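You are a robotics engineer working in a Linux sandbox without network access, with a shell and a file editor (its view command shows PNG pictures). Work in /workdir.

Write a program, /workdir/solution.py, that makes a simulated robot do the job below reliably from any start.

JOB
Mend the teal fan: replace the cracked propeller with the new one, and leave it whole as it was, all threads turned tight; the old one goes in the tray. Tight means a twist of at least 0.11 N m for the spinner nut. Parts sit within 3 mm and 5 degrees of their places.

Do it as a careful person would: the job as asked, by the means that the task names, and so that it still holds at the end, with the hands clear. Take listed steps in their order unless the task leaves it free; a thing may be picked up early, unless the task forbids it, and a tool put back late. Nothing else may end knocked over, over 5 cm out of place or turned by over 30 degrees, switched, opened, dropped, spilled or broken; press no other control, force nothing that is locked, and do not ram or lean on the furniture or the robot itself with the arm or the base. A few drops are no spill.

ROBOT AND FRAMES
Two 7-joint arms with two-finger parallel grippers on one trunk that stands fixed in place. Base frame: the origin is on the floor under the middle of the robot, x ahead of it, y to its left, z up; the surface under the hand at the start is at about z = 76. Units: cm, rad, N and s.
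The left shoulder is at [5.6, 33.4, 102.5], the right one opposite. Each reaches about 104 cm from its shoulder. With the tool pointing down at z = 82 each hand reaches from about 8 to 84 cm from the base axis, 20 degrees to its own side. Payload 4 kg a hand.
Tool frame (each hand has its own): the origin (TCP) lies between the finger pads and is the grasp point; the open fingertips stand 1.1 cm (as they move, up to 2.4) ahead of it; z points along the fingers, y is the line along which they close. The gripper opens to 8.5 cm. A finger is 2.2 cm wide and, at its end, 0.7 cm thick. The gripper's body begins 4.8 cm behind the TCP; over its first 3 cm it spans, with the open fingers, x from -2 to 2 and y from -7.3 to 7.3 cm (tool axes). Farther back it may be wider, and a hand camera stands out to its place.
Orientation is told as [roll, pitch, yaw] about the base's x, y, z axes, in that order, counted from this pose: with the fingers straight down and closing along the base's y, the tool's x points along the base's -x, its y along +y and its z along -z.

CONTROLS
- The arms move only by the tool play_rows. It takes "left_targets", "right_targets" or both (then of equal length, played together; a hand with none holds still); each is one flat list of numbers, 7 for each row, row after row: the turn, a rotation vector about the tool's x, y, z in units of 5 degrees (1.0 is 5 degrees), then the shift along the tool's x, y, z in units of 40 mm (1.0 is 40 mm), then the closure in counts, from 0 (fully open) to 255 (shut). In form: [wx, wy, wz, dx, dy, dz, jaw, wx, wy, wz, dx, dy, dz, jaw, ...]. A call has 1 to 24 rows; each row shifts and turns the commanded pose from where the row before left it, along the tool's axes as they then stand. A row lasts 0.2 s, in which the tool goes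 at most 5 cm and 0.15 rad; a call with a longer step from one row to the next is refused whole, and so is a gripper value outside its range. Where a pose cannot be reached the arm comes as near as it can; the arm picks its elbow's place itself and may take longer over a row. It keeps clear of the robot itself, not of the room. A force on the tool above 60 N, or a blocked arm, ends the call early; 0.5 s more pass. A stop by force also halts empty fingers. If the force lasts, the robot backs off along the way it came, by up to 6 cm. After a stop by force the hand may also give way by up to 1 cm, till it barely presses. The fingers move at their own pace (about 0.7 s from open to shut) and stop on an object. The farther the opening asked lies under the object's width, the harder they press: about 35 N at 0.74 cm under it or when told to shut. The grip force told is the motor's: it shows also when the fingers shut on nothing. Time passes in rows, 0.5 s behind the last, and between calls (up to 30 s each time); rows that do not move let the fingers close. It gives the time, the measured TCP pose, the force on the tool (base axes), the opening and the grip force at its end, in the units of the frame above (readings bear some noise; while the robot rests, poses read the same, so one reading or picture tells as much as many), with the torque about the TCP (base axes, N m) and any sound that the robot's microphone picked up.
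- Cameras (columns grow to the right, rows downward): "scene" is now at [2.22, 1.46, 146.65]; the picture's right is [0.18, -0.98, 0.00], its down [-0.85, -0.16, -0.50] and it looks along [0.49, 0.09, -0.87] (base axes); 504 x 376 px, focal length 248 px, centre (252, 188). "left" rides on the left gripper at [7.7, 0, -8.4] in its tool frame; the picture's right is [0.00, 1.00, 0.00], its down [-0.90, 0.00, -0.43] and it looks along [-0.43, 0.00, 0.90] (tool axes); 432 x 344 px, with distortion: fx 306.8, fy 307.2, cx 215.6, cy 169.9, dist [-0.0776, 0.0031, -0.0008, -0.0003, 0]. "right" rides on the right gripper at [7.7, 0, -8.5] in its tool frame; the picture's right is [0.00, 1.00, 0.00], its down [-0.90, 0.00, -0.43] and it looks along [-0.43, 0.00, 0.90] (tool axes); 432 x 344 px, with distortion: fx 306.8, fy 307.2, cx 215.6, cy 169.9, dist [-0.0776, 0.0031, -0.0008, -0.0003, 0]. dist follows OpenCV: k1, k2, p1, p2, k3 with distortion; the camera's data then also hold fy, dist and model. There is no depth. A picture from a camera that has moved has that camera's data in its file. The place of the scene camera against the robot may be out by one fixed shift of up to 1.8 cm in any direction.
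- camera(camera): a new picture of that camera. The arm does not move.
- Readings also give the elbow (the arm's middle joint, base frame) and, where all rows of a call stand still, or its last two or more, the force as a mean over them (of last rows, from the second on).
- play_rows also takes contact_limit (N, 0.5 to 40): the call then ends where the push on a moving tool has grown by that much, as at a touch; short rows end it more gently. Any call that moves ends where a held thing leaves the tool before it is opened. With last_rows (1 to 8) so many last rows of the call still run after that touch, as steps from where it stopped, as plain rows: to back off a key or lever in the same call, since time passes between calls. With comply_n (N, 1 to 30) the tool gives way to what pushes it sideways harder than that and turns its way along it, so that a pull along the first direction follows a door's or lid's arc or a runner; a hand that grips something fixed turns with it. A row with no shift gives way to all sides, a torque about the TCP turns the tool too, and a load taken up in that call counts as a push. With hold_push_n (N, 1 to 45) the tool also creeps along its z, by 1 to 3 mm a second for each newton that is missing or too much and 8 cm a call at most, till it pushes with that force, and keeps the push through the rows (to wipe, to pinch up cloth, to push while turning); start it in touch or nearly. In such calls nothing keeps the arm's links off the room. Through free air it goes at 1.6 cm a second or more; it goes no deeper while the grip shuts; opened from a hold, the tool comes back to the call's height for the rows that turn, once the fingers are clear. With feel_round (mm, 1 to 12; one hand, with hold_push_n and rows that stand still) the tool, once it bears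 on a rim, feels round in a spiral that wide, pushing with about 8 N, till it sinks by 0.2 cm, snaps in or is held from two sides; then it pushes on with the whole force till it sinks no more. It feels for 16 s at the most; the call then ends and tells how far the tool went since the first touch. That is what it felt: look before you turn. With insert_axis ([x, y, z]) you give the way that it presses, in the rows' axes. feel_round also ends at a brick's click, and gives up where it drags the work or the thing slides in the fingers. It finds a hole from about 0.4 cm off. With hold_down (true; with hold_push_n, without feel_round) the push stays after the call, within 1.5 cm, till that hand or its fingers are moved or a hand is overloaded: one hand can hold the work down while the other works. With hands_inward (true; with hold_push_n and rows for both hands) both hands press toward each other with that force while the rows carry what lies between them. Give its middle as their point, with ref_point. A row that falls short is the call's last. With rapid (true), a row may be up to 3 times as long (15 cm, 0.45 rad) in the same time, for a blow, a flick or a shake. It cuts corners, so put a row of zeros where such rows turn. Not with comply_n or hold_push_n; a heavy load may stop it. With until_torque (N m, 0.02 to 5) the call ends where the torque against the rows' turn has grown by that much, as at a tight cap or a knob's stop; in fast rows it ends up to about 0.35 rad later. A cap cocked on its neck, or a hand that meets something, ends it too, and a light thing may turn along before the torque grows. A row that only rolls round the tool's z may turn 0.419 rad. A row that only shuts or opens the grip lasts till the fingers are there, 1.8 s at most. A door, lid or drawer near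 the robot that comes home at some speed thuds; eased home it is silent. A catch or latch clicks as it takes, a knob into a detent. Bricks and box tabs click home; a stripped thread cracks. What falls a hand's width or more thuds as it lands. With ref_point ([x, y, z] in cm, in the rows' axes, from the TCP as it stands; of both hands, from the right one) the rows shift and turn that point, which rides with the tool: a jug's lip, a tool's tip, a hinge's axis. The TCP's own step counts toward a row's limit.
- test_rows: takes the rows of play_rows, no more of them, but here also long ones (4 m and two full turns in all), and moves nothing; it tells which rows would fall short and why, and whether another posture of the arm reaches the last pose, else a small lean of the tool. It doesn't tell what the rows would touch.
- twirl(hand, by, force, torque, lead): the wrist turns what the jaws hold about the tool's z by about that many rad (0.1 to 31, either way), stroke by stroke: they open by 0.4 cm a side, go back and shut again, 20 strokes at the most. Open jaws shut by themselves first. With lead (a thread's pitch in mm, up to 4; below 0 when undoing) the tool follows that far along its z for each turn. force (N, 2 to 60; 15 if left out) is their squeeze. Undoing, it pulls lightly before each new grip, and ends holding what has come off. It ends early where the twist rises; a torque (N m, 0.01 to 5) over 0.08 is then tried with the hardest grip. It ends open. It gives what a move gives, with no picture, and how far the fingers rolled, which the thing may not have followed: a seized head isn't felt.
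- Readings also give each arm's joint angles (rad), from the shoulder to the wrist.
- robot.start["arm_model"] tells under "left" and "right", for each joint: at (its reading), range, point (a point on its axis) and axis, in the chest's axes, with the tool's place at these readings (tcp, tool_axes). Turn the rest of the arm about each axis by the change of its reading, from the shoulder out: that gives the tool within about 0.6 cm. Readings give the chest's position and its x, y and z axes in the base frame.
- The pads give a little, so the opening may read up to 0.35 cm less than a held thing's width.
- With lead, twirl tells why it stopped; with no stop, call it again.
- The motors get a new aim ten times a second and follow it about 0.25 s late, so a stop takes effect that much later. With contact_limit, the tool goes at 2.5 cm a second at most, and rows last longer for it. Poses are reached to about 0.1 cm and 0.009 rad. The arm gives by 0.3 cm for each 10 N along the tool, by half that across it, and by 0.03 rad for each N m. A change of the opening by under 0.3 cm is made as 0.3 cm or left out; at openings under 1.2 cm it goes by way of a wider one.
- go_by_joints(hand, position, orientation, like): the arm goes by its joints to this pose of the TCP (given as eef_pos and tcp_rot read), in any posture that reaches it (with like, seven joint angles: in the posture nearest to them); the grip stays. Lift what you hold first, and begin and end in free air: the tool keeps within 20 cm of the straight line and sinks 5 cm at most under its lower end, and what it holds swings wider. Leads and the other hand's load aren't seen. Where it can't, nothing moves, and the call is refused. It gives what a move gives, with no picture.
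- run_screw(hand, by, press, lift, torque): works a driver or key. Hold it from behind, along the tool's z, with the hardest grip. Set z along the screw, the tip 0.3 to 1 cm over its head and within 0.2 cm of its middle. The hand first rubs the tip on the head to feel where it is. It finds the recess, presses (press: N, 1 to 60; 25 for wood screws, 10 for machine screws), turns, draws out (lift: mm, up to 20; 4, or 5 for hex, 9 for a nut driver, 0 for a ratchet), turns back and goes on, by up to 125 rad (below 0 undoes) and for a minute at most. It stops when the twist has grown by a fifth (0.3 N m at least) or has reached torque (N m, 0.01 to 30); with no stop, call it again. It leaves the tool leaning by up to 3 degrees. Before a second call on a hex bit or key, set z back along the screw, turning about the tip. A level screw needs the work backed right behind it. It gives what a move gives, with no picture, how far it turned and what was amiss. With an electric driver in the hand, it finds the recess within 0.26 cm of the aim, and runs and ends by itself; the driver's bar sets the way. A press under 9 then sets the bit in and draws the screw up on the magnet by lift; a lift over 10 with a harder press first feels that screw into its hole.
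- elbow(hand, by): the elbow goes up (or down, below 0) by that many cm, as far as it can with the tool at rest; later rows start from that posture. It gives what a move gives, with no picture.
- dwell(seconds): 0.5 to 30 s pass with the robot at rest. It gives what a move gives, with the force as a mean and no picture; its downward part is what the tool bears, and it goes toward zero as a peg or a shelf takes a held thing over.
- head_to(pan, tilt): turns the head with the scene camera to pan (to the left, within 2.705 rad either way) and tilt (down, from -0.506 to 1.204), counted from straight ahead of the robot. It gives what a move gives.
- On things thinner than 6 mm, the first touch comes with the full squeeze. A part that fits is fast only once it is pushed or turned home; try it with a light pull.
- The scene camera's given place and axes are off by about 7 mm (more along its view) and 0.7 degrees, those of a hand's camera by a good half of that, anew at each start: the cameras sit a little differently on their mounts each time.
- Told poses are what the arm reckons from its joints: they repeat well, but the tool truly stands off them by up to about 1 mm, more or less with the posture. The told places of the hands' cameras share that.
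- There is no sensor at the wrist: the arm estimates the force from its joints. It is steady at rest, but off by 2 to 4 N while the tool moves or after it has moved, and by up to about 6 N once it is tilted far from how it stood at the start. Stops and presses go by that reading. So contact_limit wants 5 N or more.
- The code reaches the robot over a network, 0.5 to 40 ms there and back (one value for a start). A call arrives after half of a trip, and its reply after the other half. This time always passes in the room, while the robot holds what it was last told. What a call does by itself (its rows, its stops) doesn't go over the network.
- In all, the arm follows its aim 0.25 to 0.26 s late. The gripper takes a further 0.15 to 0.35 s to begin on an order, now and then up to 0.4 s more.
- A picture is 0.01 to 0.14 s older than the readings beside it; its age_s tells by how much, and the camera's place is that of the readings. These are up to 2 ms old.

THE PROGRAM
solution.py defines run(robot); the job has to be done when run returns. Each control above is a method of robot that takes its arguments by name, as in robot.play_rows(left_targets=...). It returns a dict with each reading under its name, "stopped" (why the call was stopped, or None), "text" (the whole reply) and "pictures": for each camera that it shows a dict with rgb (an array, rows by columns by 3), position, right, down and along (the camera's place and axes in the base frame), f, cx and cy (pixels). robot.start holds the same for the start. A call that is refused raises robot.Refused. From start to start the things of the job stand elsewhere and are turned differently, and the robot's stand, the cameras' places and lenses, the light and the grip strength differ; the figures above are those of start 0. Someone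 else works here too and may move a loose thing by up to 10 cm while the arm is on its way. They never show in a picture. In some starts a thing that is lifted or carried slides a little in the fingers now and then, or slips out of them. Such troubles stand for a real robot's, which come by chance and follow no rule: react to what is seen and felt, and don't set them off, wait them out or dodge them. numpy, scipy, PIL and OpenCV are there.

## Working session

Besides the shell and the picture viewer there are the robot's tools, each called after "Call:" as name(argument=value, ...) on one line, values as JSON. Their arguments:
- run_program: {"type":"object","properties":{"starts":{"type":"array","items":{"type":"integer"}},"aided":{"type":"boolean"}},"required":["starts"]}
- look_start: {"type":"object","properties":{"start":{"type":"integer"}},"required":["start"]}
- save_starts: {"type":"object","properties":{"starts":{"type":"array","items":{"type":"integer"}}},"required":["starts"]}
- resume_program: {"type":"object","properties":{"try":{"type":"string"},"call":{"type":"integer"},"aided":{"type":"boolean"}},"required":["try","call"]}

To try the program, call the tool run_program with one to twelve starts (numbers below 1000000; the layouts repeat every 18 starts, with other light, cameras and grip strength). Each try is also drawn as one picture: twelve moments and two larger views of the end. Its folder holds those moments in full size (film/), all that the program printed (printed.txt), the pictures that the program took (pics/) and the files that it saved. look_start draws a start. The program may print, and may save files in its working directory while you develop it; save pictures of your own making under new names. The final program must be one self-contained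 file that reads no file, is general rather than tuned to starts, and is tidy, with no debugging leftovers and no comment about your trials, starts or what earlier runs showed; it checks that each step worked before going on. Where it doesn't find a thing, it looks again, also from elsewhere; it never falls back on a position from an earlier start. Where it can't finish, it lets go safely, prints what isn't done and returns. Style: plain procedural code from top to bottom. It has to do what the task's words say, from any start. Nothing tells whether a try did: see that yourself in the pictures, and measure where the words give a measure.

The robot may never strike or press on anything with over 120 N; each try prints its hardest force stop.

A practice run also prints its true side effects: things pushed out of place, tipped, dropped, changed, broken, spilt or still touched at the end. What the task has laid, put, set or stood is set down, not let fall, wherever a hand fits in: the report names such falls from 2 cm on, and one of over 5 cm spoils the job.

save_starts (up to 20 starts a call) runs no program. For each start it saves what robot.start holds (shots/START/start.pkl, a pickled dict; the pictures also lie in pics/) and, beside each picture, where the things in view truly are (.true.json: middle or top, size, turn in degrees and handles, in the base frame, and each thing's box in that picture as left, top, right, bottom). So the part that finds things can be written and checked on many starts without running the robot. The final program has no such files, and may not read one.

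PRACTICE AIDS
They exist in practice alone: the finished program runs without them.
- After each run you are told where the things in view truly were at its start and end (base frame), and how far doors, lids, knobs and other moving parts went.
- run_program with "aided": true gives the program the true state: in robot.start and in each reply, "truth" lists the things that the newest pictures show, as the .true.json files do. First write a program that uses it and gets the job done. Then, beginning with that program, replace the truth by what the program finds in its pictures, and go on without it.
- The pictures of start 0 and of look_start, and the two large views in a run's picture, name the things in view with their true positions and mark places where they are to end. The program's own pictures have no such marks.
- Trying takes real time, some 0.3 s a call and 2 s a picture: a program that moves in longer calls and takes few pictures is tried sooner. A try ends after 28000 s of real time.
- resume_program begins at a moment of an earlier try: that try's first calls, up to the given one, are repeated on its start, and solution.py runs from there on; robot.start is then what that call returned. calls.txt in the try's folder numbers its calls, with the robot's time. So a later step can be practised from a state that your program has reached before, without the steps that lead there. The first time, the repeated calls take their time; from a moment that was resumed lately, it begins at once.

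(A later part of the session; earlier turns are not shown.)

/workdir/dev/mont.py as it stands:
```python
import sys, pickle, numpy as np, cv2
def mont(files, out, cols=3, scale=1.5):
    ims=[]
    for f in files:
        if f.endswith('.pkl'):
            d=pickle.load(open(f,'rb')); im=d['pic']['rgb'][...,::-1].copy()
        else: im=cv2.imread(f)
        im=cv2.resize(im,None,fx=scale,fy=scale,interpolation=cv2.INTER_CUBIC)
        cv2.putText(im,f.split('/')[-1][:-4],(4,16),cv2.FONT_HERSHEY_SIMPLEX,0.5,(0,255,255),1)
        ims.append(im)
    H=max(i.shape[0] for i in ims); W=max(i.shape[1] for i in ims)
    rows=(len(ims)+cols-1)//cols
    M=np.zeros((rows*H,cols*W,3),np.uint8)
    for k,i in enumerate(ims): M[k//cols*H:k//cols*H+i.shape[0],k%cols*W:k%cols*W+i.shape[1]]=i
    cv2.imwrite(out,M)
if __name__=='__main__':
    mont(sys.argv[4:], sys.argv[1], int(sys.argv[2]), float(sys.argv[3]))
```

```bash
cd /workdir; cat > dev/lib1.py <<'EOF'
import numpy as np, cv2, pickle, json
from scipy.spatial.transform import Rotation as Rot
DOWN = np.diag([-1.0, 1.0, -1.0])
S = {}
H = 'right'
def rot(yaw=0.0, pitch=0.0, roll=0.0):
    return Rot.from_euler('xyz', [roll, pitch, yaw]).as_matrix() @ DOWN
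def meas(h=H):
    r = S['r']; a = r[h + '_tcp_rot']
    return np.array(r[h + '_eef_pos'], float), a
def call(name, **k):
    r = getattr(S['robot'], name)(**k)
    if 'left_eef_pos' in r: S['r'] = r
    if 'truth' in r and r['truth']: S['truth'] = r['truth']
    return r
def sync(h=H):
    p, a = meas(h)
    yaw = a[2]
    q7 = S['r'][h + '_joint angles'][6]
    guess = q7 - 2.47 if h == 'right' else 2.47 - q7
    yaw += 2 * np.pi * np.round((guess - yaw) / (2 * np.pi))
    S['cmd'][h] = np.array([*p, a[0], a[1], yaw])
def rows(a, b, jaw, step=3.0, turn=0.13):
    n = int(max(1, np.ceil(np.linalg.norm(b[:3] - a[:3]) / step), np.ceil(np.linalg.norm(b[3:] - a[3:]) / turn)))
    out = []
    for i in range(n):
        u, v = a + (b - a) * i / n, a + (b - a) * (i + 1) / n
        A, B = rot(u[5], u[4], u[3]), rot(v[5], v[4], v[3])
        out.append([*(np.degrees(Rot.from_matrix(A.T @ B).as_rotvec()) / 5), *(A.T @ (v[:3] - u[:3]) / 4), jaw])
    return out
def play(h, rs, **k):
    for i in range(0, len(rs), 24):
        r = call('play_rows', **{h + '_targets': [float(v) for x in rs[i:i + 24] for v in x]}, **k)
        if r['stopped']: break
    return r
def extra(r):
    keys = ('t:', 'left_', 'right_', 'chest', 'head pan', 'right joints', 'left joints', 'stops so')
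    return [l[:200] for l in r['text'].split('\n') if not l.startswith(keys)]
def state(tag, r, h=H):
    print(tag, r[h + '_eef_pos'], r[h + '_tcp_rot'], 'F', r[h + '_wrist_force'], 'M', r[h+'_moment'], 'w', r[h+'_width'], r[h+'_finger_force'], *extra(r))
def move(p, yaw=None, pitch=0.0, roll=0.0, h=H, step=3.0, turn=0.13, settle=0, quiet=False, **k):
    a = S['cmd'][h]
    b = np.array([*p, roll, pitch, a[5] if yaw is None else yaw], float)
    r = play(h, rows(a, b, S['jaw'][h], step, turn) + [[0] * 6 + [S['jaw'][h]]] * settle, **k)
    S['cmd'][h] = b
    err = np.linalg.norm(meas(h)[0] - b[:3])
    if not quiet or err > 0.3: state(f'move {np.round(b[:3], 2)}', r, h)
    if r['stopped']: sync(h)
    if (r['stopped'] and 'contact_limit' not in k) or (err > 1.5 and not r['stopped'] and 'hold_push_n' not in k): raise RuntimeError('blocked')
    return r
def go(p, yaw=None, **k): return move(p, yaw, quiet=True, settle=2, **k)
def grip(jaw, h=H):
    S['jaw'][h] = jaw
    r = play(h, [[0, 0, 0, 0, 0, 0, jaw]])
    state(f'grip {jaw:.0f}', r, h)
    return r
def snap(name, cam=H):
    r = call('camera', camera=cam)
    pic = r['pictures'][cam]
    pickle.dump({'pic': pic, 'r': {k: v for k, v in S['r'].items() if k != 'pictures'}, 'truth': r.get('truth')}, open(name + '.pkl', 'wb'))
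    return pic
def begin(robot, jaw=0):
    S['robot'] = robot; S['r'] = robot.start; S['jaw'] = {'left': 0, 'right': jaw}; S['cmd'] = {}
    S['truth'] = robot.start.get('truth')
    sync('left'); sync('right')
def jaw_for(w): return float(np.clip(255 * (1 - w / 8.55), 0, 255))
def tr(name):
    return [t for t in S['truth'] if t['name'] == name and 'centre' in t]
def show(*names):
    for t in S['truth']:
        if t['name'] in names: print('   TRUE', t['name'], t.get('centre'), t.get('yaw'), t.get('tilt'), t.get('foot_top_z'), t.get('now', ''))
CAM = np.array([7.7, 0, -8.45]); ALONG = np.array([-0.432, 0, 0.902])
def view(target, dist, yaw, pitch=0.0):
    return np.array(target, float) - rot(yaw, pitch) @ (CAM + ALONG * dist)
EOF
cat > dev/e4.py <<'EOF'
def run(robot):
    begin(robot)
    go([30, 50, 115], 0, h='left')
    c = np.array([38.83, 3.67]); a = np.radians(7)
    go([38, 0, 110], -0.5)
    for i, yaw in enumerate((-0.5, -1.5, -2.5, -3.5, -4.5)):
        go(view([*c, 94], 27, yaw), yaw); snap(f'cal{i}')
    grip(130)
    spots = [[27, -16], [27, -23], [27, -30]]
    for k, (th, psi) in enumerate([(a, a - np.pi), (a + 4.18879, a - 2.0944), (a + 2.0944, a - 1.0472)]):
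        p = c + 12.7 * np.array([np.cos(th), np.sin(th)])
        go([*p, 103], psi)
        go([*p, 98])
        snap(f'c{k}_pre')
        go([*p, 95.0], step=1.0)
        r = grip(255)
        snap(f'c{k}_grip')
        move([*p, 96.5], step=0.3)
        go([*p, 98.5], step=1.0)
        snap(f'c{k}_up')
        go([*p, 103])
        go([*spots[k], 103], -1.57 - 1.57)
        go([*spots[k], 80])
        r = move([*spots[k], 78.0], step=0.2, contact_limit=6)
        grip(130)
        go([*spots[k], 82])
        snap(f'c{k}_down'); show('push-on clip')
        go([*spots[k], 103])
    grip(40)
    go([*c, 106], -1.57)
    snap('dome_pre')
    go([*c, 101]); snap('dome_pre2')
    move([*c, 96], step=0.3, contact_limit=6)
    snap('dome_touch')
EOF
cat dev/lib1.py dev/e4.py > solution.py
```

```text
(no output)
```

Call:
run_program(starts=[0], aided=true)

```text
start 0: the program crashed; ended at 93 s after 60 calls; force stops 0; side effects: sf clip is still touched; picture: runs/005_start0/film.png
truly, at the start (base frame, cm): teal fan middle [39.8, 3.8, 84.8], turned -83.0 degrees; new propeller middle [42.9, -23.9, 77.5], turned 28.0 degrees; wire dome middle [39.8, 3.8, 94.5], turned -83.0 degrees; push-on clip middle [51.4, 5.3, 93.3], turned -83.0 degrees; push-on clip middle [31.1, 13.8, 93.3], turned -83.0 degrees; push-on clip middle [34.0, -8.1, 93.3], turned -83.0 degrees; cracked propeller middle [39.0, 2.7, 90.7], turned -83.0 degrees; tray top [37.8, 34.9, 76.4], turned -88.0 degrees; tray middle [37.8, 34.9, 77.7], turned -88.0 degrees; test block lid middle [57.2, 40.0, 79.0], turned to -0.0 degrees (shut 0.0, open 100.0); quick-connect test block middle [58.0, 40.0, 78.1], turned -90.0 degrees
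truly, at the end (base frame, cm): teal fan middle [39.8, 3.8, 84.8], turned -83.0 degrees; new propeller middle [42.9, -23.9, 77.5], turned 28.0 degrees; wire dome middle [39.8, 3.7, 94.5], turned -83.0 degrees; push-on clip middle [27.1, -16.0, 76.9], turned -89.0 degrees; push-on clip middle [27.4, -29.9, 78.3], turned 150.0 degrees; push-on clip middle [26.9, -23.0, 76.9], turned -147.0 degrees; cracked propeller middle [39.0, 2.7, 90.7], turned -83.0 degrees; tray top [37.8, 34.9, 76.4], turned -88.0 degrees; tray middle [37.8, 34.9, 77.7], turned -88.0 degrees
truly, parts that move: test block lid turns from 0 (shut) to 100 (open) degrees: -0 at the start, -0 to -0 on the way, -0 at the end
0.01, 0.06] w 4.21 0.2
   TRUE push-on clip [27.1, -16.0, 76.9] -89.0 0 [76.0, 77.9] 
   TRUE push-on clip [31.2, 13.8, 93.3] -83.0 0 [92.3, 94.2] 
   TRUE push-on clip [34.0, -8.1, 93.3] -83.0 0 [92.3, 94.2] 
grip 255 [33.94, -8.1, 95.06] [0.001, 0.0, -1.974] F [2.0, -1.3, -0.1] M [-0.25, -0.12, 0.09] w 1.83 34.5
move [33.87 -8.02 96.5 ] [33.9, -8.08, 96.54] [0.0, 0.0, -1.974] F [-0.9, -0.1, 0.3] M [-0.27, -0.21, -0.12] w 1.83 34.8 heard: pop
move [ 27. -23.  78.] [26.97, -23.02, 78.92] [-0.003, 0.003, -3.14] F [1.1, 0.0, 0.2] M [-0.19, 0.16, 0.09] w 1.83 34.8 stopped in row 8 (right hand): the force on the tool changed by as much as was asked; the commanded pose now lies on the row's line, as far along as the tool got
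grip 130 [26.98, -23.01, 78.92] [-0.003, 0.003, -3.14] F [1.3, 0.0, 0.1] M [-0.21, 0.17, 0.08] w 4.21 0.1
   TRUE push-on clip [27.1, -16.0, 76.9] -89.0 0 [76.0, 77.9] 
   TRUE push-on clip [31.2, 13.8, 93.3] -83.0 0 [92.3, 94.2] 
   TRUE push-on clip [26.9, -23.0, 76.9] -147.0 0 [76.0, 77.9] 
grip 255 [31.28, 13.73, 94.97] [-0.004, 0.0, -0.931] F [-1.6, -2.0, 1.2] M [-0.11, 0.03, 0.05] w 1.83 35.3
move [31.19 13.81 96.5 ] [31.36, 13.78, 96.46] [-0.002, 0.0, -0.931] F [1.3, 0.4, -0.2] M [-0.21, 0.26, -0.12] w 1.83 34.7 heard: pop
move [ 27. -30.  80.] [27.08, -29.99, 80.98] [0.002, -0.007, 3.136] F [-1.2, 0.9, 0.8] M [-0.31, -0.13, 0.12] w 1.83 34.7 right hand out of reach, approached as far as the arm can: row 8 (row 8: joint 4 at its end (1 is at the shoulder); short by 1.0 cm and 0.0 rad)
move [ 27. -30.  78.] [27.39, -29.95, 79.88] [0.002, -0.008, 3.138] F [-0.4, 0.1, -0.1] M [-0.28, -0.08, 0.1] w 1.83 34.6 right hand out of reach, approached as far as the arm can: row 7 (row 7: joint 4 at its end (1 is at the shoulder); short by 0.4 cm and 0.0 rad)
Traceback (most recent call last):
  File "solution.py", line 98, in run
    r = move([*spots[k], 78.0], step=0.2, contact_limit=6)
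  File "solution.py", line 49, in move
    if (r['stopped'] and 'contact_limit' not in k) or (err > 1.5 and not r['stopped'] and 'hold_push_n' not in k): raise RuntimeError('blocked')
                                                                                                                   ^^^^^^^^^^^^^^^^^^^^^^^^^^^^^
RuntimeError: blocked
```

```bash
cd /workdir; sed -i 's/spots = .*/spots = [[27, -16], [28, -9.5 - 0], [55, -22]]/' dev/e4.py; sed -i 's/spots = .*/spots = [[27, -16], [56, -16], [56, -23]]/' dev/e4.py; cat dev/lib1.py dev/e4.py > solution.py
```

```text
(no output)
```

Call:
run_program(starts=[0], aided=true)

```text
start 0: the program ran to its end; ended at 105 s after 71 calls; force stops 0; side effects: sf guard is still touched; picture: runs/006_start0/film.png
truly, at the start (base frame, cm): teal fan middle [39.8, 3.8, 84.8], turned -83.0 degrees; new propeller middle [42.9, -23.9, 77.5], turned 28.0 degrees; wire dome middle [39.8, 3.8, 94.5], turned -83.0 degrees; push-on clip middle [51.4, 5.3, 93.3], turned -83.0 degrees; push-on clip middle [31.1, 13.8, 93.3], turned -83.0 degrees; push-on clip middle [34.0, -8.1, 93.3], turned -83.0 degrees; cracked propeller middle [39.0, 2.7, 90.7], turned -83.0 degrees; tray top [37.8, 34.9, 76.4], turned -88.0 degrees; tray middle [37.8, 34.9, 77.7], turned -88.0 degrees; test block lid middle [57.2, 40.0, 79.0], turned to -0.0 degrees (shut 0.0, open 100.0); quick-connect test block middle [58.0, 40.0, 78.1], turned -90.0 degrees
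truly, at the end (base frame, cm): teal fan middle [39.7, 3.7, 84.8], turned -83.0 degrees; new propeller middle [42.9, -23.9, 77.5], turned 28.0 degrees; wire dome middle [39.7, 3.7, 94.5], turned -83.0 degrees; push-on clip middle [27.1, -16.0, 76.9], turned -64.0 degrees; push-on clip middle [55.9, -23.0, 76.9], turned 150.0 degrees; push-on clip middle [56.0, -15.9, 76.9], turned -148.0 degrees; cracked propeller middle [38.9, 2.7, 90.7], turned -83.0 degrees; tray top [37.8, 34.9, 76.4], turned -88.0 degrees; tray middle [37.8, 34.9, 77.7], turned -88.0 degrees; teal fan leaflet middle [76.0, 12.0, 89.3], turned -90.0 degrees; test block lid middle [57.2, 40.0, 79.0], turned to -0.0 degrees (shut 0.0, open 100.0)
truly, parts that move: test block lid turns from 0 (shut) to 100 (open) degrees: -0 at the start, -0 to -0 on the way, -0 at the end; fan head turns from 0 (shut) to 35 (open) degrees: 0.1 at the start, 0.1 to 0.1 on the way, 0.1 at the end
2, 0.01, 0.06] w 1.87 34.5 stopped in row 10 (right hand): the force on the tool changed by as much as was asked; the commanded pose now lies on the row's line, as far along as the tool got
grip 130 [27.02, -16.03, 78.52] [0.004, 0.0, -3.138] F [0.4, 0.3, -0.6] M [-0.21, 0.01, 0.07] w 4.21 0.0
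   TRUE push-on clip [27.1, -16.0, 76.9] -64.0 0 [76.0, 77.9] 
   TRUE push-on clip [31.2, 13.8, 93.3] -83.0 0 [92.3, 94.2] 
   TRUE push-on clip [34.0, -8.1, 93.3] -83.0 0 [92.3, 94.2] 
grip 255 [33.95, -8.08, 95.06] [0.0, 0.0, -1.972] F [2.5, -2.1, 0.9] M [-0.17, 0.06, 0.1] w 1.83 35.1
move [33.87 -8.02 96.5 ] [33.88, -8.05, 96.52] [-0.002, 0.0, -1.972] F [-0.5, 0.8, -0.4] M [-0.33, -0.04, -0.2] w 1.83 34.8 heard: pop
move [ 56. -16.  78.] [56.01, -16.0, 78.74] [-0.005, -0.001, -3.14] F [0.6, 0.7, 0.9] M [-0.3, 0.11, 0.12] w 1.83 34.6 stopped in row 9 (right hand): the force on the tool changed by as much as was asked; the commanded pose now lies on the row's line, as far along as the tool got
grip 130 [56.01, -16.01, 78.74] [-0.005, -0.001, -3.14] F [0.9, 0.7, 0.4] M [-0.33, 0.12, 0.12] w 4.21 0.0
   TRUE push-on clip [27.1, -16.0, 76.9] -64.0 0 [76.0, 77.9] 
   TRUE push-on clip [31.2, 13.8, 93.3] -83.0 0 [92.3, 94.2] 
   TRUE push-on clip [56.0, -15.9, 76.9] -148.0 0 [76.0, 77.9] 
grip 255 [31.15, 13.8, 94.97] [0.002, -0.002, -0.93] F [0.7, 1.6, 0.4] M [-0.17, -0.04, 0.16] w 1.83 35.3
move [31.19 13.81 96.5 ] [31.14, 13.78, 96.46] [0.002, -0.002, -0.93] F [0.8, 0.9, 0.1] M [-0.31, 0.12, -0.17] w 1.83 34.7 heard: pop
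move [ 56. -23.  78.] [55.96, -23.03, 78.59] [-0.002, 0.002, -3.14] F [-0.1, 0.7, 0.7] M [-0.3, -0.02, 0.2] w 1.83 35.0 stopped in row 10 (right hand): the force on the tool changed by as much as was asked; the commanded pose now lies on the row's line, as far along as the tool got
grip 130 [55.96, -23.03, 78.59] [-0.002, 0.002, -3.14] F [0.1, 0.7, 0.3] M [-0.29, -0.01, 0.19] w 4.21 0.0
   TRUE push-on clip [27.1, -16.0, 76.9] -64.0 0 [76.0, 77.9] 
   TRUE push-on clip [55.9, -23.0, 76.9] 150.0 0 [76.0, 77.9] 
   TRUE push-on clip [56.0, -15.9, 76.9] -148.0 0 [76.0, 77.9] 
grip 40 [55.99, -22.91, 103.0] [0.005, 0.0, -3.138] F [-0.1, -0.3, 0.1] M [-0.2, 0.0, 0.0] w 7.22 0.1
move [38.83  3.67 96.  ] [38.87, 3.77, 97.01] [0.0, -0.005, -1.573] F [0.5, -0.5, 1.3] M [-0.09, 0.03, 0.2] w 7.25 0.4 stopped in row 17 (right hand): the force on the tool changed by as much as was asked; the commanded pose now lies on the row's line, as far along as the tool got
```

```bash
cd /workdir; d=$(ls -d runs/* | tail -1); cut -c1-250 $d/printed.txt | tail -12; tail -3 $d/calls.txt; cd $d; python3 ../../dev/mont.py ../../v/a.png 4 1.1 cal?.pkl dome*.pkl c?_up.pkl c1_down.pkl
```

```text
   TRUE push-on clip [27.1, -16.0, 76.9] -64.0 0 [76.0, 77.9] 
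   TRUE push-on clip [31.2, 13.8, 93.3] -83.0 0 [92.3, 94.2] 
   TRUE push-on clip [56.0, -15.9, 76.9] -148.0 0 [76.0, 77.9] 
grip 255 [31.15, 13.8, 94.97] [0.002, -0.002, -0.93] F [0.7, 1.6, 0.4] M [-0.17, -0.04, 0.16] w 1.83 35.3
move [31.19 13.81 96.5 ] [31.14, 13.78, 96.46] [0.002, -0.002, -0.93] F [0.8, 0.9, 0.1] M [-0.31, 0.12, -0.17] w 1.83 34.7 heard: pop
move [ 56. -23.  78.] [55.96, -23.03, 78.59] [-0.002, 0.002, -3.14] F [-0.1, 0.7, 0.7] M [-0.3, -0.02, 0.2] w 1.83 35.0 stopped in row 10 (right hand): the force on the tool changed by as much as was asked; the commanded pose now lies on the row's li
grip 130 [55.96, -23.03, 78.59] [-0.002, 0.002, -3.14] F [0.1, 0.7, 0.3] M [-0.29, -0.01, 0.19] w 4.21 0.0
   TRUE push-on clip [27.1, -16.0, 76.9] -64.0 0 [76.0, 77.9] 
   TRUE push-on clip [55.9, -23.0, 76.9] 150.0 0 [76.0, 77.9] 
   TRUE push-on clip [56.0, -15.9, 76.9] -148.0 0 [76.0, 77.9] 
grip 40 [55.99, -22.91, 103.0] [0.005, 0.0, -3.138] F [-0.1, -0.3, 0.1] M [-0.2, 0.0, 0.0] w 7.22 0.1
move [38.83  3.67 96.  ] [38.87, 3.77, 97.01] [0.0, -0.005, -1.573] F [0.5, -0.5, 1.3] M [-0.09, 0.03, 0.2] w 7.25 0.4 stopped in row 17 (right hand): the force on the tool changed by as much as was asked; the commanded pose now lies on the row's lin
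69 100.7 s camera
70 104.5 s play_rows
71 104.5 s camera
```

View /workdir/v/a.png

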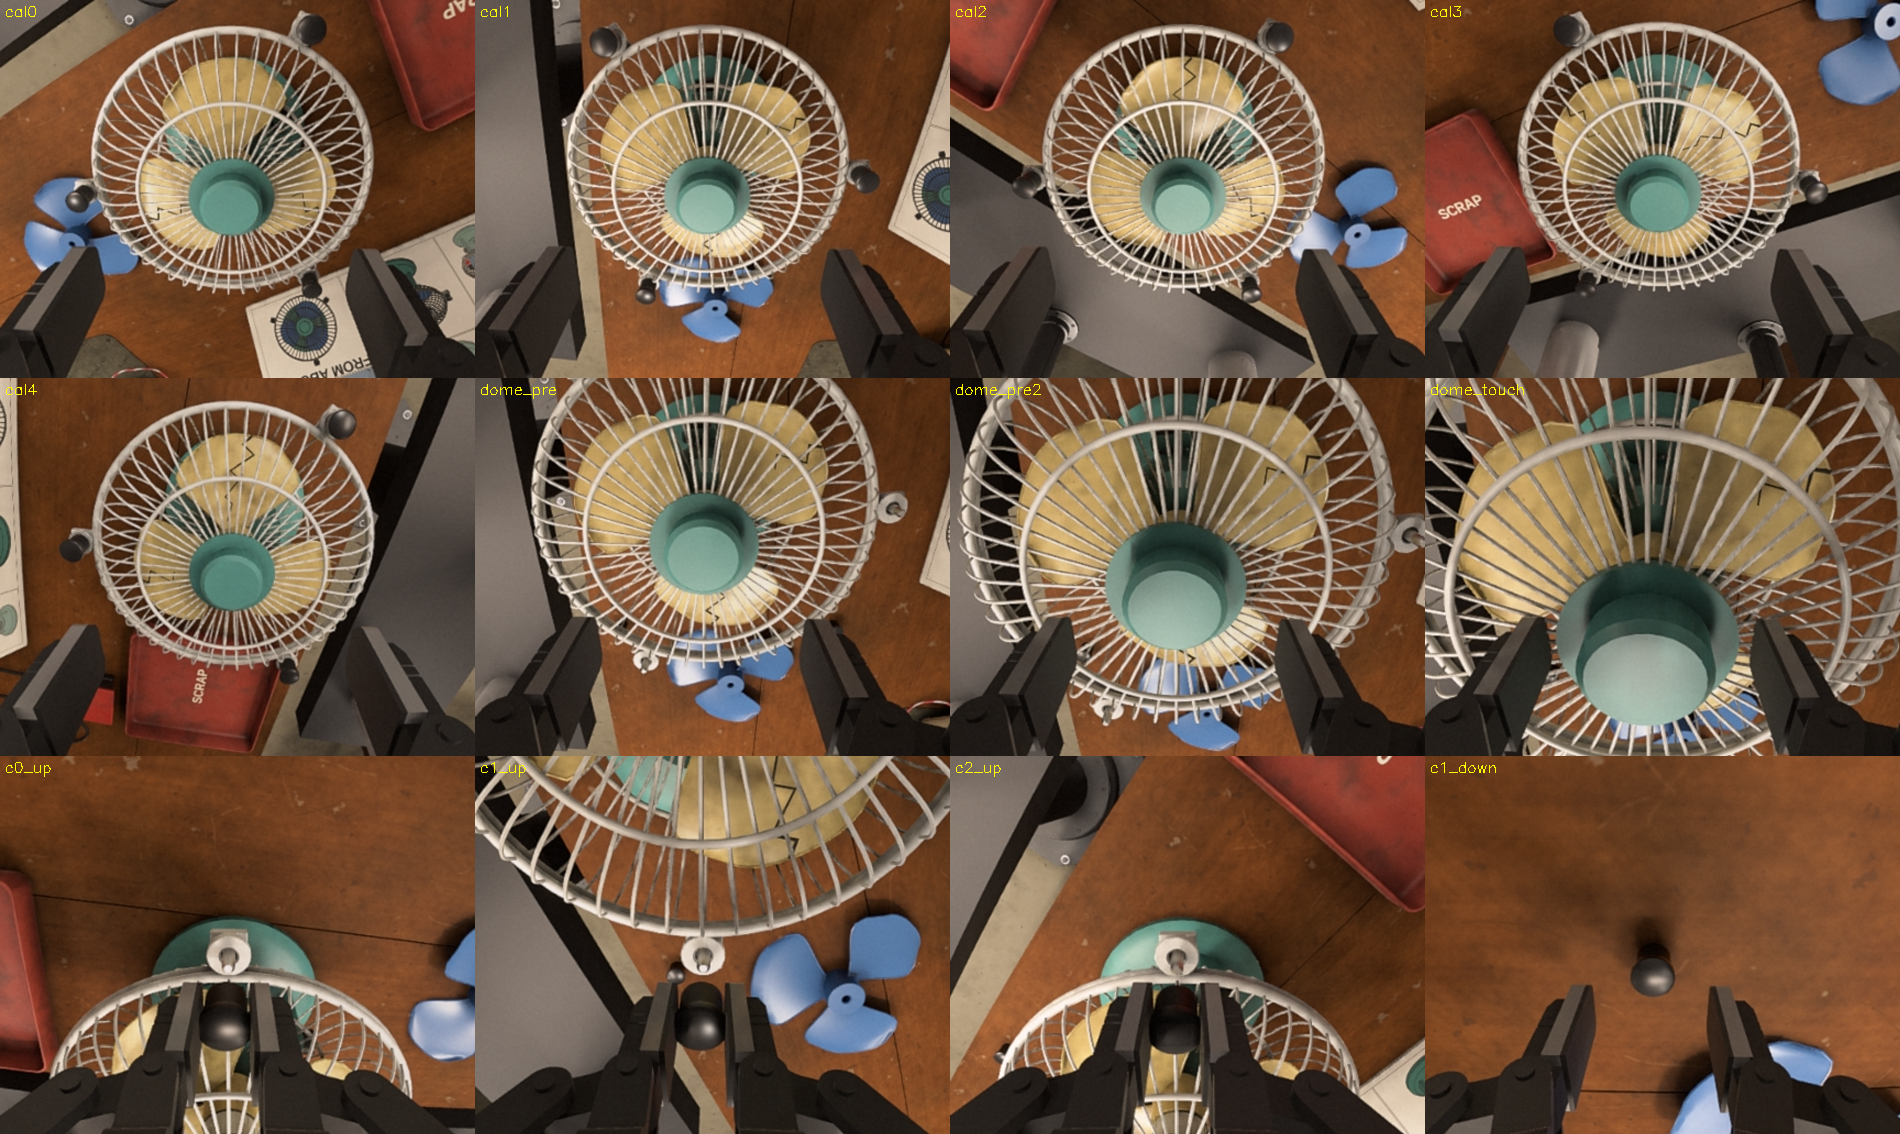

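```bash
cd /workdir; cat > dev/e5.py <<'EOF'
def run(robot):
    begin(robot, 40)
    c = np.array([38.80, 3.67])
    go([*c, 98.1], -1.57)
    grip(255); snap('d_grip')
    for dz in (0.3, 1.0, 2.5):
        move([*c, 98.1 + dz], step=0.3, settle=2)
    snap('d_up'); show('wire dome')
    go([*c, 106]); snap('d_up2'); show('wire dome')
    d = np.array([40, -52])
    go([*d, 106], step=2.5); snap('d_up3'); show('wire dome')
    go([*d, 84.5])
    move([*d, 81], step=0.2, contact_limit=6); show('wire dome')
    grip(40)
    go([*d, 92]); snap('d_down'); show('wire dome')
    go([*d, 105]); snap('d_down2')
    go([*c, 108]); snap('n_far')
    go([*c, 101]); snap('n_pre')
    grip(90)
    go([*c, 95.1], -2.5); snap('n_at'); show('spinner nut', 'cracked propeller')
    r = grip(255); snap('n_grip')
    for i in range(4):
        r = move([*c, 95.1], -2.5 + 0.15 * (i + 1), settle=2)
    snap('n_t1'); show('spinner nut', 'cracked propeller', 'teal fan')
EOF
cat dev/lib1.py dev/e5.py > solution.py
```

```text
(no output)
```

Call:
resume_program(try="006_start0", call=71, aided=true)

```text
start 0: the program ran to its end; ended at 147 s after 33 calls; force stops 0; side effects: sf spinner is still touched; picture: runs/007_start0/film.png
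truly, at the start (base frame, cm): teal fan middle [39.8, 3.8, 84.8], turned -83.0 degrees; new propeller middle [42.9, -23.9, 77.5], turned 28.0 degrees; wire dome middle [39.8, 3.8, 94.5], turned -83.0 degrees; push-on clip middle [51.4, 5.3, 93.3], turned -83.0 degrees; push-on clip middle [31.1, 13.8, 93.3], turned -83.0 degrees; push-on clip middle [34.0, -8.1, 93.3], turned -83.0 degrees; cracked propeller middle [39.0, 2.7, 90.7], turned -83.0 degrees; tray top [37.8, 34.9, 76.4], turned -88.0 degrees; tray middle [37.8, 34.9, 77.7], turned -88.0 degrees; test block lid middle [57.2, 40.0, 79.0], turned to -0.0 degrees (shut 0.0, open 100.0); quick-connect test block middle [58.0, 40.0, 78.1], turned -90.0 degrees
truly, at the end (base frame, cm): teal fan middle [39.7, 3.7, 84.8], turned -83.0 degrees; new propeller middle [42.9, -23.9, 77.5], turned 28.0 degrees; wire dome middle [41.1, -51.9, 78.7], turned -80.0 degrees; spinner nut middle [38.8, 3.6, 93.4], turned -49.0 degrees; push-on clip middle [27.1, -16.0, 76.9], turned -64.0 degrees; push-on clip middle [55.9, -23.0, 76.9], turned 150.0 degrees; push-on clip middle [56.0, -15.9, 76.9], turned -148.0 degrees; cracked propeller middle [38.9, 2.7, 90.7], turned -83.0 degrees; tray top [37.8, 34.9, 76.4], turned -88.0 degrees; tray middle [37.8, 34.9, 77.7], turned -88.0 degrees; teal fan leaflet middle [76.0, 12.0, 89.3], turned -90.0 degrees; test block lid middle [57.2, 40.0, 79.0], turned to -0.0 degrees (shut 0.0, open 100.0)
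truly, parts that move: test block lid turns from 0 (shut) to 100 (open) degrees: -0 at the start, -0 to -0 on the way, -0 at the end; lower loop-side guard clip turns from 0 (shut) to 80 (open) degrees: 80 at the start, 80 to 80 on the way, 80 at the end; fan head turns from 0 (shut) to 35 (open) degrees: 0.1 at the start, 0.1 to 0.1 on the way, 0.1 at the end
grip 255 [38.78, 3.67, 98.1] [-0.004, 0.002, -1.564] F [-0.2, 0.7, -1.3] M [-0.31, -0.09, -0.13] w 4.37 34.2
move [38.8   3.67 98.4 ] [38.78, 3.66, 98.33] [-0.004, 0.002, -1.564] F [0.1, 0.4, -1.4] M [-0.27, -0.03, -0.14] w 4.37 34.5
move [38.8   3.67 99.1 ] [38.78, 3.66, 99.08] [-0.004, 0.002, -1.564] F [-0.5, -0.3, -1.7] M [-0.17, -0.05, -0.18] w 4.37 34.2
move [ 38.8    3.67 100.6 ] [38.81, 3.61, 100.54] [-0.004, 0.002, -1.564] F [0.3, 0.9, -2.2] M [-0.28, 0.1, -0.12] w 4.37 34.8
   TRUE wire dome [39.7, 3.7, 97.0] -83.0 0 [94.1, 99.8] 
   TRUE wire dome [39.7, 3.7, 102.4] -83.0 0 [99.5, 105.3] 
   TRUE wire dome [41.1, -52.0, 102.0] -80.0 0 [99.1, 104.9] 
move [ 40. -52.  81.] [40.11, -51.96, 82.56] [0.0, -0.001, -1.569] F [0.3, -0.7, -0.6] M [-0.07, -0.05, 0.16] w 4.33 33.2 stopped in row 12 (right hand): the force on the tool changed by as much as was asked; the commanded pose now lies on the row's line, as far along as the tool got
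   TRUE wire dome [41.1, -51.9, 78.7] -80.0 0 [75.9, 81.6] 
grip 40 [40.12, -51.96, 82.55] [0.0, -0.001, -1.569] F [-0.7, -0.4, 0.3] M [-0.09, -0.15, 0.12] w 7.18 0.1
   TRUE wire dome [41.1, -51.9, 78.7] -80.0 0 [75.9, 81.6] 
grip 90 [38.72, 3.61, 101.14] [0.0, -0.001, -1.569] F [-0.2, 0.4, 0.9] M [-0.1, 0.01, 0.05] w 5.58 0.0
   TRUE spinner nut [38.8, 3.6, 93.4] -83.0 0 [92.2, 94.5] 
   TRUE cracked propeller [38.9, 2.7, 90.7] -83.0 0 [89.2, 92.2] 
grip 255 [38.73, 3.51, 95.28] [0.002, -0.002, -2.499] F [1.3, -1.4, 0.6] M [-0.38, 0.04, 0.09] w 3.39 34.6
move [38.8   3.67 95.1 ] [38.74, 3.5, 95.28] [0.003, 0.0, -2.353] F [0.4, -2.8, 0.6] M [-0.33, 0.08, 0.0] w 3.39 34.3
move [38.8   3.67 95.1 ] [38.74, 3.49, 95.29] [0.005, 0.002, -2.204] F [0.5, -1.9, 1.1] M [-0.68, -0.05, -0.11] w 3.39 35.2
move [38.8   3.67 95.1 ] [38.75, 3.48, 95.29] [0.007, 0.002, -2.047] F [2.3, -2.3, 0.5] M [-0.44, -0.3, 0.06] w 3.39 35.0
move [38.8   3.67 95.1 ] [38.76, 3.48, 95.29] [0.007, 0.0, -1.904] F [3.3, -2.0, 0.1] M [-0.37, -0.04, 0.08] w 3.39 35.0
   TRUE teal fan [39.7, 3.7, 84.8] -83.0 0 [76.0, 93.6] 
   TRUE spinner nut [38.8, 3.6, 93.4] -49.0 0 [92.2, 94.5] 
   TRUE cracked propeller [38.9, 2.7, 90.7] -83.0 0 [89.2, 92.2]
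```

```bash
cd /workdir; d=$(ls -d runs/* | tail -1); echo $d; cut -c1-250 $d/printed.txt | tail -42; tail -3 $d/calls.txt; cd $d; python3 ../../dev/mont.py ../../v/a.png 4 1.1 $(ls -tr *.pkl)
```

```text
runs/007_start0
grip 255 [38.78, 3.67, 98.1] [-0.004, 0.002, -1.564] F [-0.2, 0.7, -1.3] M [-0.31, -0.09, -0.13] w 4.37 34.2
move [38.8   3.67 98.4 ] [38.78, 3.66, 98.33] [-0.004, 0.002, -1.564] F [0.1, 0.4, -1.4] M [-0.27, -0.03, -0.14] w 4.37 34.5
move [38.8   3.67 99.1 ] [38.78, 3.66, 99.08] [-0.004, 0.002, -1.564] F [-0.5, -0.3, -1.7] M [-0.17, -0.05, -0.18] w 4.37 34.2
move [ 38.8    3.67 100.6 ] [38.81, 3.61, 100.54] [-0.004, 0.002, -1.564] F [0.3, 0.9, -2.2] M [-0.28, 0.1, -0.12] w 4.37 34.8
   TRUE wire dome [39.7, 3.7, 97.0] -83.0 0 [94.1, 99.8] 
   TRUE wire dome [39.7, 3.7, 102.4] -83.0 0 [99.5, 105.3] 
   TRUE wire dome [41.1, -52.0, 102.0] -80.0 0 [99.1, 104.9] 
move [ 40. -52.  81.] [40.11, -51.96, 82.56] [0.0, -0.001, -1.569] F [0.3, -0.7, -0.6] M [-0.07, -0.05, 0.16] w 4.33 33.2 stopped in row 12 (right hand): the force on the tool changed by as much as was asked; the commanded pose now lies on the row's 
   TRUE wire dome [41.1, -51.9, 78.7] -80.0 0 [75.9, 81.6] 
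grip 40 [40.12, -51.96, 82.55] [0.0, -0.001, -1.569] F [-0.7, -0.4, 0.3] M [-0.09, -0.15, 0.12] w 7.18 0.1
   TRUE wire dome [41.1, -51.9, 78.7] -80.0 0 [75.9, 81.6] 
grip 90 [38.72, 3.61, 101.14] [0.0, -0.001, -1.569] F [-0.2, 0.4, 0.9] M [-0.1, 0.01, 0.05] w 5.58 0.0
   TRUE spinner nut [38.8, 3.6, 93.4] -83.0 0 [92.2, 94.5] 
   TRUE cracked propeller [38.9, 2.7, 90.7] -83.0 0 [89.2, 92.2] 
grip 255 [38.73, 3.51, 95.28] [0.002, -0.002, -2.499] F [1.3, -1.4, 0.6] M [-0.38, 0.04, 0.09] w 3.39 34.6
move [38.8   3.67 95.1 ] [38.74, 3.5, 95.28] [0.003, 0.0, -2.353] F [0.4, -2.8, 0.6] M [-0.33, 0.08, 0.0] w 3.39 34.3
move [38.8   3.67 95.1 ] [38.74, 3.49, 95.29] [0.005, 0.002, -2.204] F [0.5, -1.9, 1.1] M [-0.68, -0.05, -0.11] w 3.39 35.2
move [38.8   3.67 95.1 ] [38.75, 3.48, 95.29] [0.007, 0.002, -2.047] F [2.3, -2.3, 0.5] M [-0.44, -0.3, 0.06] w 3.39 35.0
move [38.8   3.67 95.1 ] [38.76, 3.48, 95.29] [0.007, 0.0, -1.904] F [3.3, -2.0, 0.1] M [-0.37, -0.04, 0.08] w 3.39 35.0
   TRUE teal fan [39.7, 3.7, 84.8] -83.0 0 [76.0, 93.6] 
   TRUE spinner nut [38.8, 3.6, 93.4] -49.0 0 [92.2, 94.5] 
   TRUE cracked propeller [38.9, 2.7, 90.7] -83.0 0 [89.2, 92.2] 
102 145.8 s play_rows
103 147.1 s play_rows
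104 147.1 s camera
```

View /workdir/v/a.png

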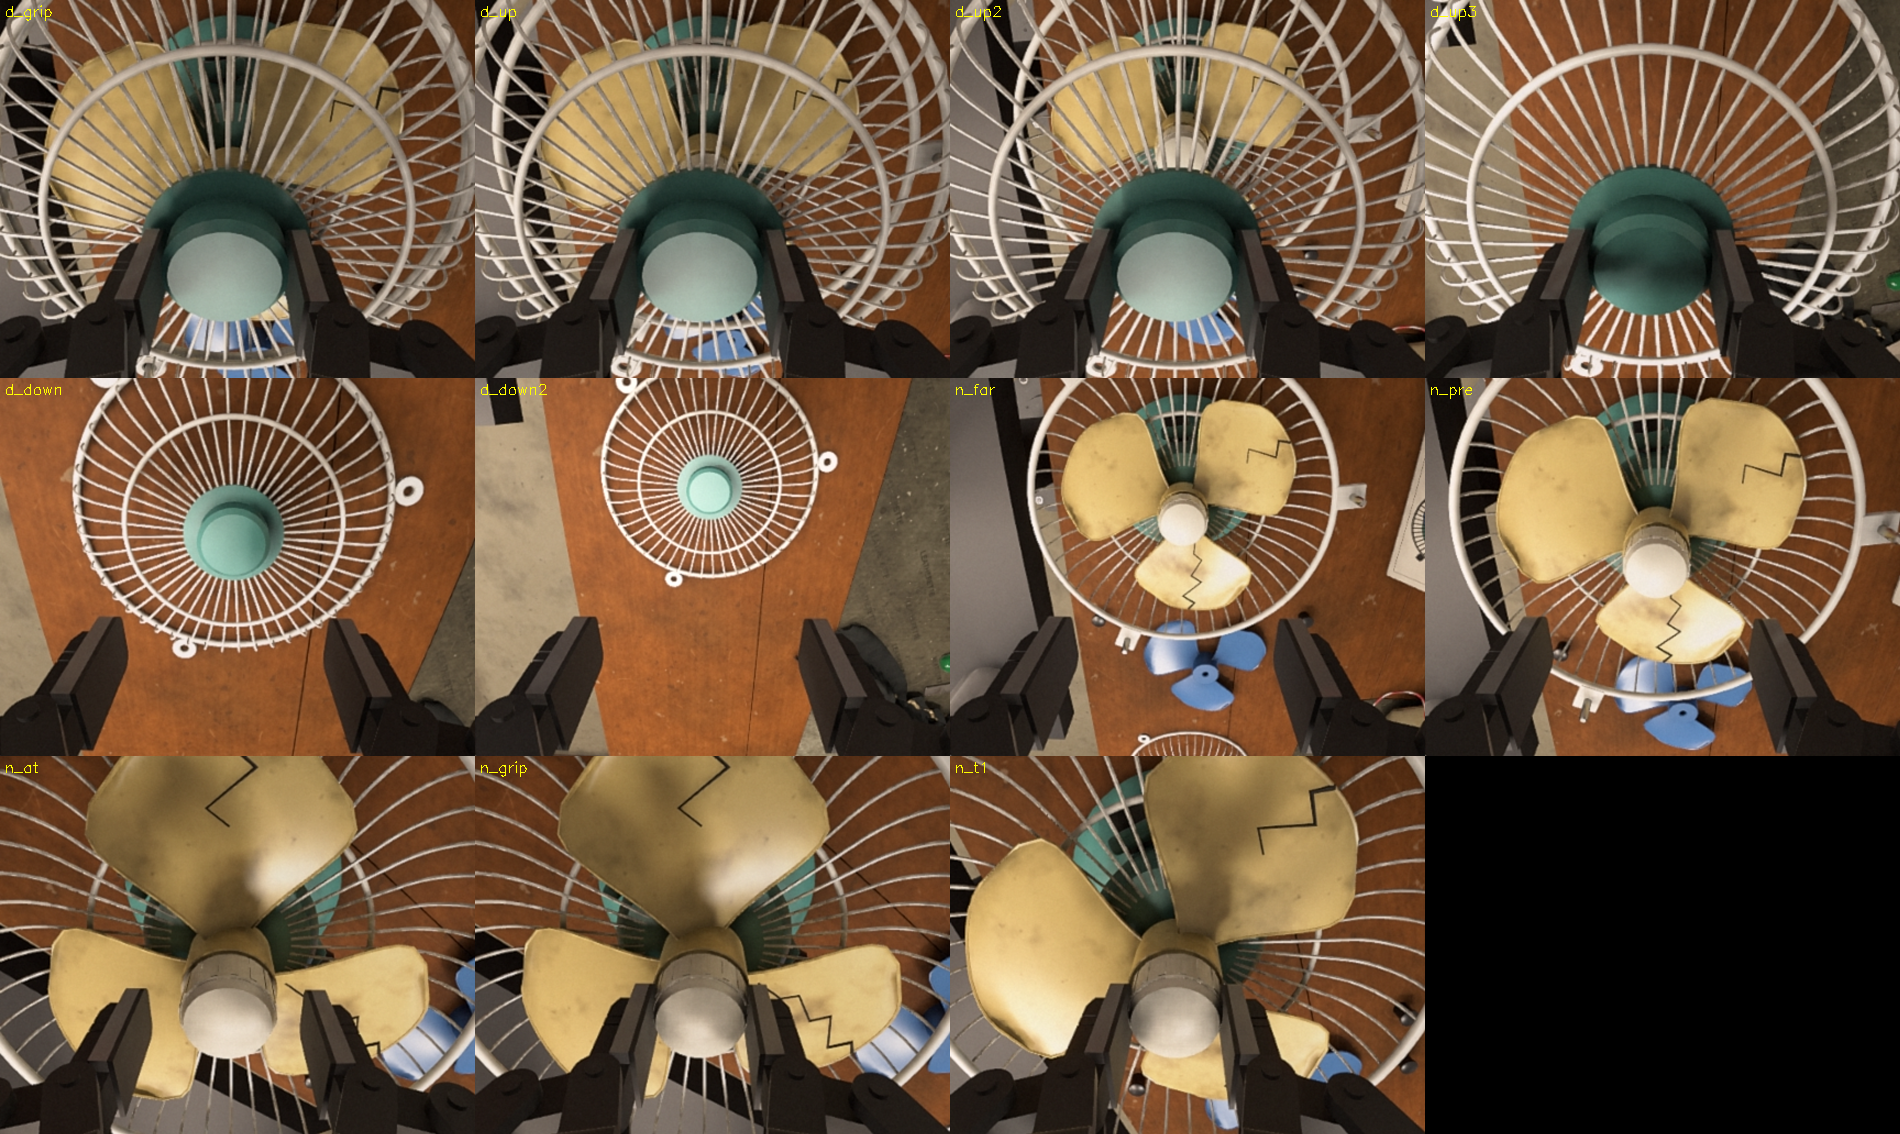

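```bash
cd /workdir; cat > dev/e6.py <<'EOF'
def run(robot):
    begin(robot, 255)
    c = np.array([38.77, 3.62])
    go([*c, 95.25], -1.9)
    for i in range(8):
        r = call('twirl', hand=H, by=-6.28, force=20, lead=-1.5)
        state('twirl', r); print(r['right_joint angles'])
        snap(f't{i}'); show('spinner nut', 'cracked propeller')
        if r['right_finger_force'] > 5: break
    sync()
    S['jaw'][H] = 255
    p = S['cmd'][H][:3]
    move(p + [0, 0, 1], step=0.2, contact_limit=8); snap('n_up1'); show('spinner nut', 'cracked propeller')
    go(p + [0, 0, 4]); snap('n_up2'); show('spinner nut', 'cracked propeller')
EOF
cat dev/lib1.py dev/e6.py > solution.py
```

```text
(no output)
```

Call:
resume_program(try="007_start0", call=104, aided=true)

```text
start 0: the program ran to its end; ended at 367 s after 17 calls; force stops 0; side effects: sf spinner is still touched; picture: runs/008_start0/film.png
truly, at the start (base frame, cm): teal fan middle [39.8, 3.8, 84.8], turned -83.0 degrees; new propeller middle [42.9, -23.9, 77.5], turned 28.0 degrees; wire dome middle [39.8, 3.8, 94.5], turned -83.0 degrees; push-on clip middle [51.4, 5.3, 93.3], turned -83.0 degrees; push-on clip middle [31.1, 13.8, 93.3], turned -83.0 degrees; push-on clip middle [34.0, -8.1, 93.3], turned -83.0 degrees; cracked propeller middle [39.0, 2.7, 90.7], turned -83.0 degrees; tray top [37.8, 34.9, 76.4], turned -88.0 degrees; tray middle [37.8, 34.9, 77.7], turned -88.0 degrees; test block lid middle [57.2, 40.0, 79.0], turned to -0.0 degrees (shut 0.0, open 100.0); quick-connect test block middle [58.0, 40.0, 78.1], turned -90.0 degrees
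truly, at the end (base frame, cm): teal fan middle [39.8, 3.8, 84.8], turned -82.0 degrees; new propeller middle [42.9, -23.9, 77.5], turned 28.0 degrees; wire dome middle [41.1, -52.0, 78.7], turned -83.0 degrees; spinner nut middle [38.9, 3.7, 98.7], turned -54.0 degrees; push-on clip middle [27.1, -16.0, 76.9], turned -64.0 degrees; push-on clip middle [55.9, -23.0, 76.9], turned 150.0 degrees; push-on clip middle [56.0, -15.9, 76.9], turned -148.0 degrees; cracked propeller middle [38.9, 2.7, 90.7], turned -82.0 degrees; tray top [37.8, 34.9, 76.4], turned -88.0 degrees; tray middle [37.8, 34.9, 77.7], turned -88.0 degrees; teal fan leaflet middle [76.0, 12.0, 89.3], turned -90.0 degrees
truly, parts that move: test block lid turns from 0 (shut) to 100 (open) degrees: -0 at the start, -0 to -0 on the way, -0 at the end
twirl [38.87, 3.65, 95.16] [-0.004, -0.005, 1.234] F [0.4, 0.3, -0.3] M [-0.27, 0.06, 0.14] w 5.07 0.0 fingers rolled: -6.283 strokes: 3
[0.279, 0.726, -1.016, 1.47, 0.632, 1.292, 3.019]
   TRUE spinner nut [38.8, 3.7, 93.5] -50.0 0 [92.4, 94.7] 
   TRUE cracked propeller [38.9, 2.7, 90.7] -82.0 0 [89.2, 92.2] 
twirl [38.88, 3.65, 95.36] [0.007, -0.005, 1.227] F [-0.4, -0.7, -0.5] M [-0.06, 0.0, 0.0] w 5.07 0.2 fingers rolled: -6.283 strokes: 3
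[0.253, 0.757, -1.08, 1.461, 0.668, 1.321, 2.99]
   TRUE spinner nut [38.8, 3.7, 93.6] -51.0 0 [92.5, 94.8] 
   TRUE cracked propeller [39.0, 2.7, 90.7] -82.0 0 [89.2, 92.2] 
twirl [38.9, 3.71, 95.47] [-0.003, -0.003, 1.22] F [-0.5, 1.1, 0.4] M [-0.33, -0.11, 0.16] w 5.07 0.1 fingers rolled: -6.283 strokes: 3
[0.26, 0.754, -1.08, 1.459, 0.675, 1.326, 2.974]
   TRUE spinner nut [38.8, 3.7, 93.8] -52.0 0 [92.6, 94.9] 
   TRUE cracked propeller [39.0, 2.7, 90.7] -82.0 0 [89.2, 92.2] 
twirl [38.89, 3.64, 95.73] [0.005, -0.004, 1.211] F [-0.7, -0.4, -0.9] M [-0.07, 0.02, 0.03] w 5.07 0.1 fingers rolled: -6.283 strokes: 3
[0.253, 0.754, -1.086, 1.452, 0.667, 1.333, 2.976]
   TRUE spinner nut [38.8, 3.7, 93.9] -52.0 0 [92.7, 95.0] 
   TRUE cracked propeller [39.0, 2.7, 90.7] -82.0 0 [89.2, 92.2] 
twirl [38.9, 3.65, 95.89] [-0.005, 0.0, 1.203] F [0.4, 0.1, -0.9] M [-0.22, 0.13, 0.03] w 5.07 0.2 fingers rolled: -6.283 strokes: 3
[0.262, 0.747, -1.08, 1.452, 0.67, 1.339, 2.96]
   TRUE spinner nut [38.8, 3.7, 94.0] -53.0 0 [92.9, 95.2] 
   TRUE cracked propeller [39.0, 2.7, 90.7] -82.0 0 [89.2, 92.2] 
twirl [38.9, 3.67, 96.56] [0.004, -0.002, 1.195] F [0.3, -0.3, -0.8] M [-0.09, 0.1, -0.08] w 3.39 35.0 fingers rolled: -6.283 strokes: 3 stopped: it has come off its thread and is still held
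[0.258, 0.742, -1.084, 1.435, 0.654, 1.353, 2.969]
   TRUE spinner nut [38.8, 3.7, 94.6] -54.0 0 [93.4, 95.7] 
   TRUE cracked propeller [38.9, 2.7, 90.7] -82.0 0 [89.2, 92.2] 
move [38.9   3.67 97.56] [38.93, 3.67, 97.61] [0.004, -0.002, 1.195] F [0.0, 0.7, -1.9] M [-0.27, 0.08, -0.04] w 3.39 34.9
   TRUE spinner nut [38.9, 3.7, 95.6] -54.0 0 [94.5, 96.8] 
   TRUE cracked propeller [38.9, 2.7, 90.7] -82.0 0 [89.2, 92.2] 
   TRUE spinner nut [38.9, 3.7, 98.7] -54.0 0 [97.5, 99.8] 
   TRUE cracked propeller [38.9, 2.7, 90.7] -82.0 0 [89.2, 92.2]
```

```bash
cd /workdir; d=$(ls -d runs/* | tail -1); echo $d; tail -30 $d/calls.txt; cd $d; python3 ../../dev/mont.py ../../v/a.png 4 1.1 $(ls -tr *.pkl)
```

```text
runs/008_start0
92 134.9 s camera
93 136.4 s play_rows
94 136.5 s camera
95 137.6 s play_rows
96 140.1 s play_rows
97 140.2 s camera
98 142.0 s play_rows
99 142.0 s camera
100 143.3 s play_rows
101 144.7 s play_rows
102 146.0 s play_rows
103 147.3 s play_rows
104 147.3 s camera
105 148.5 s play_rows
106 176.3 s twirl
107 176.3 s camera
108 214.2 s twirl
109 214.2 s camera
110 252.1 s twirl
111 252.2 s camera
112 290.2 s twirl
113 290.2 s camera
114 327.8 s twirl
115 327.8 s camera
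116 363.9 s twirl
117 363.9 s camera
118 365.4 s play_rows
119 365.4 s camera
120 366.6 s play_rows
121 366.6 s camera
```

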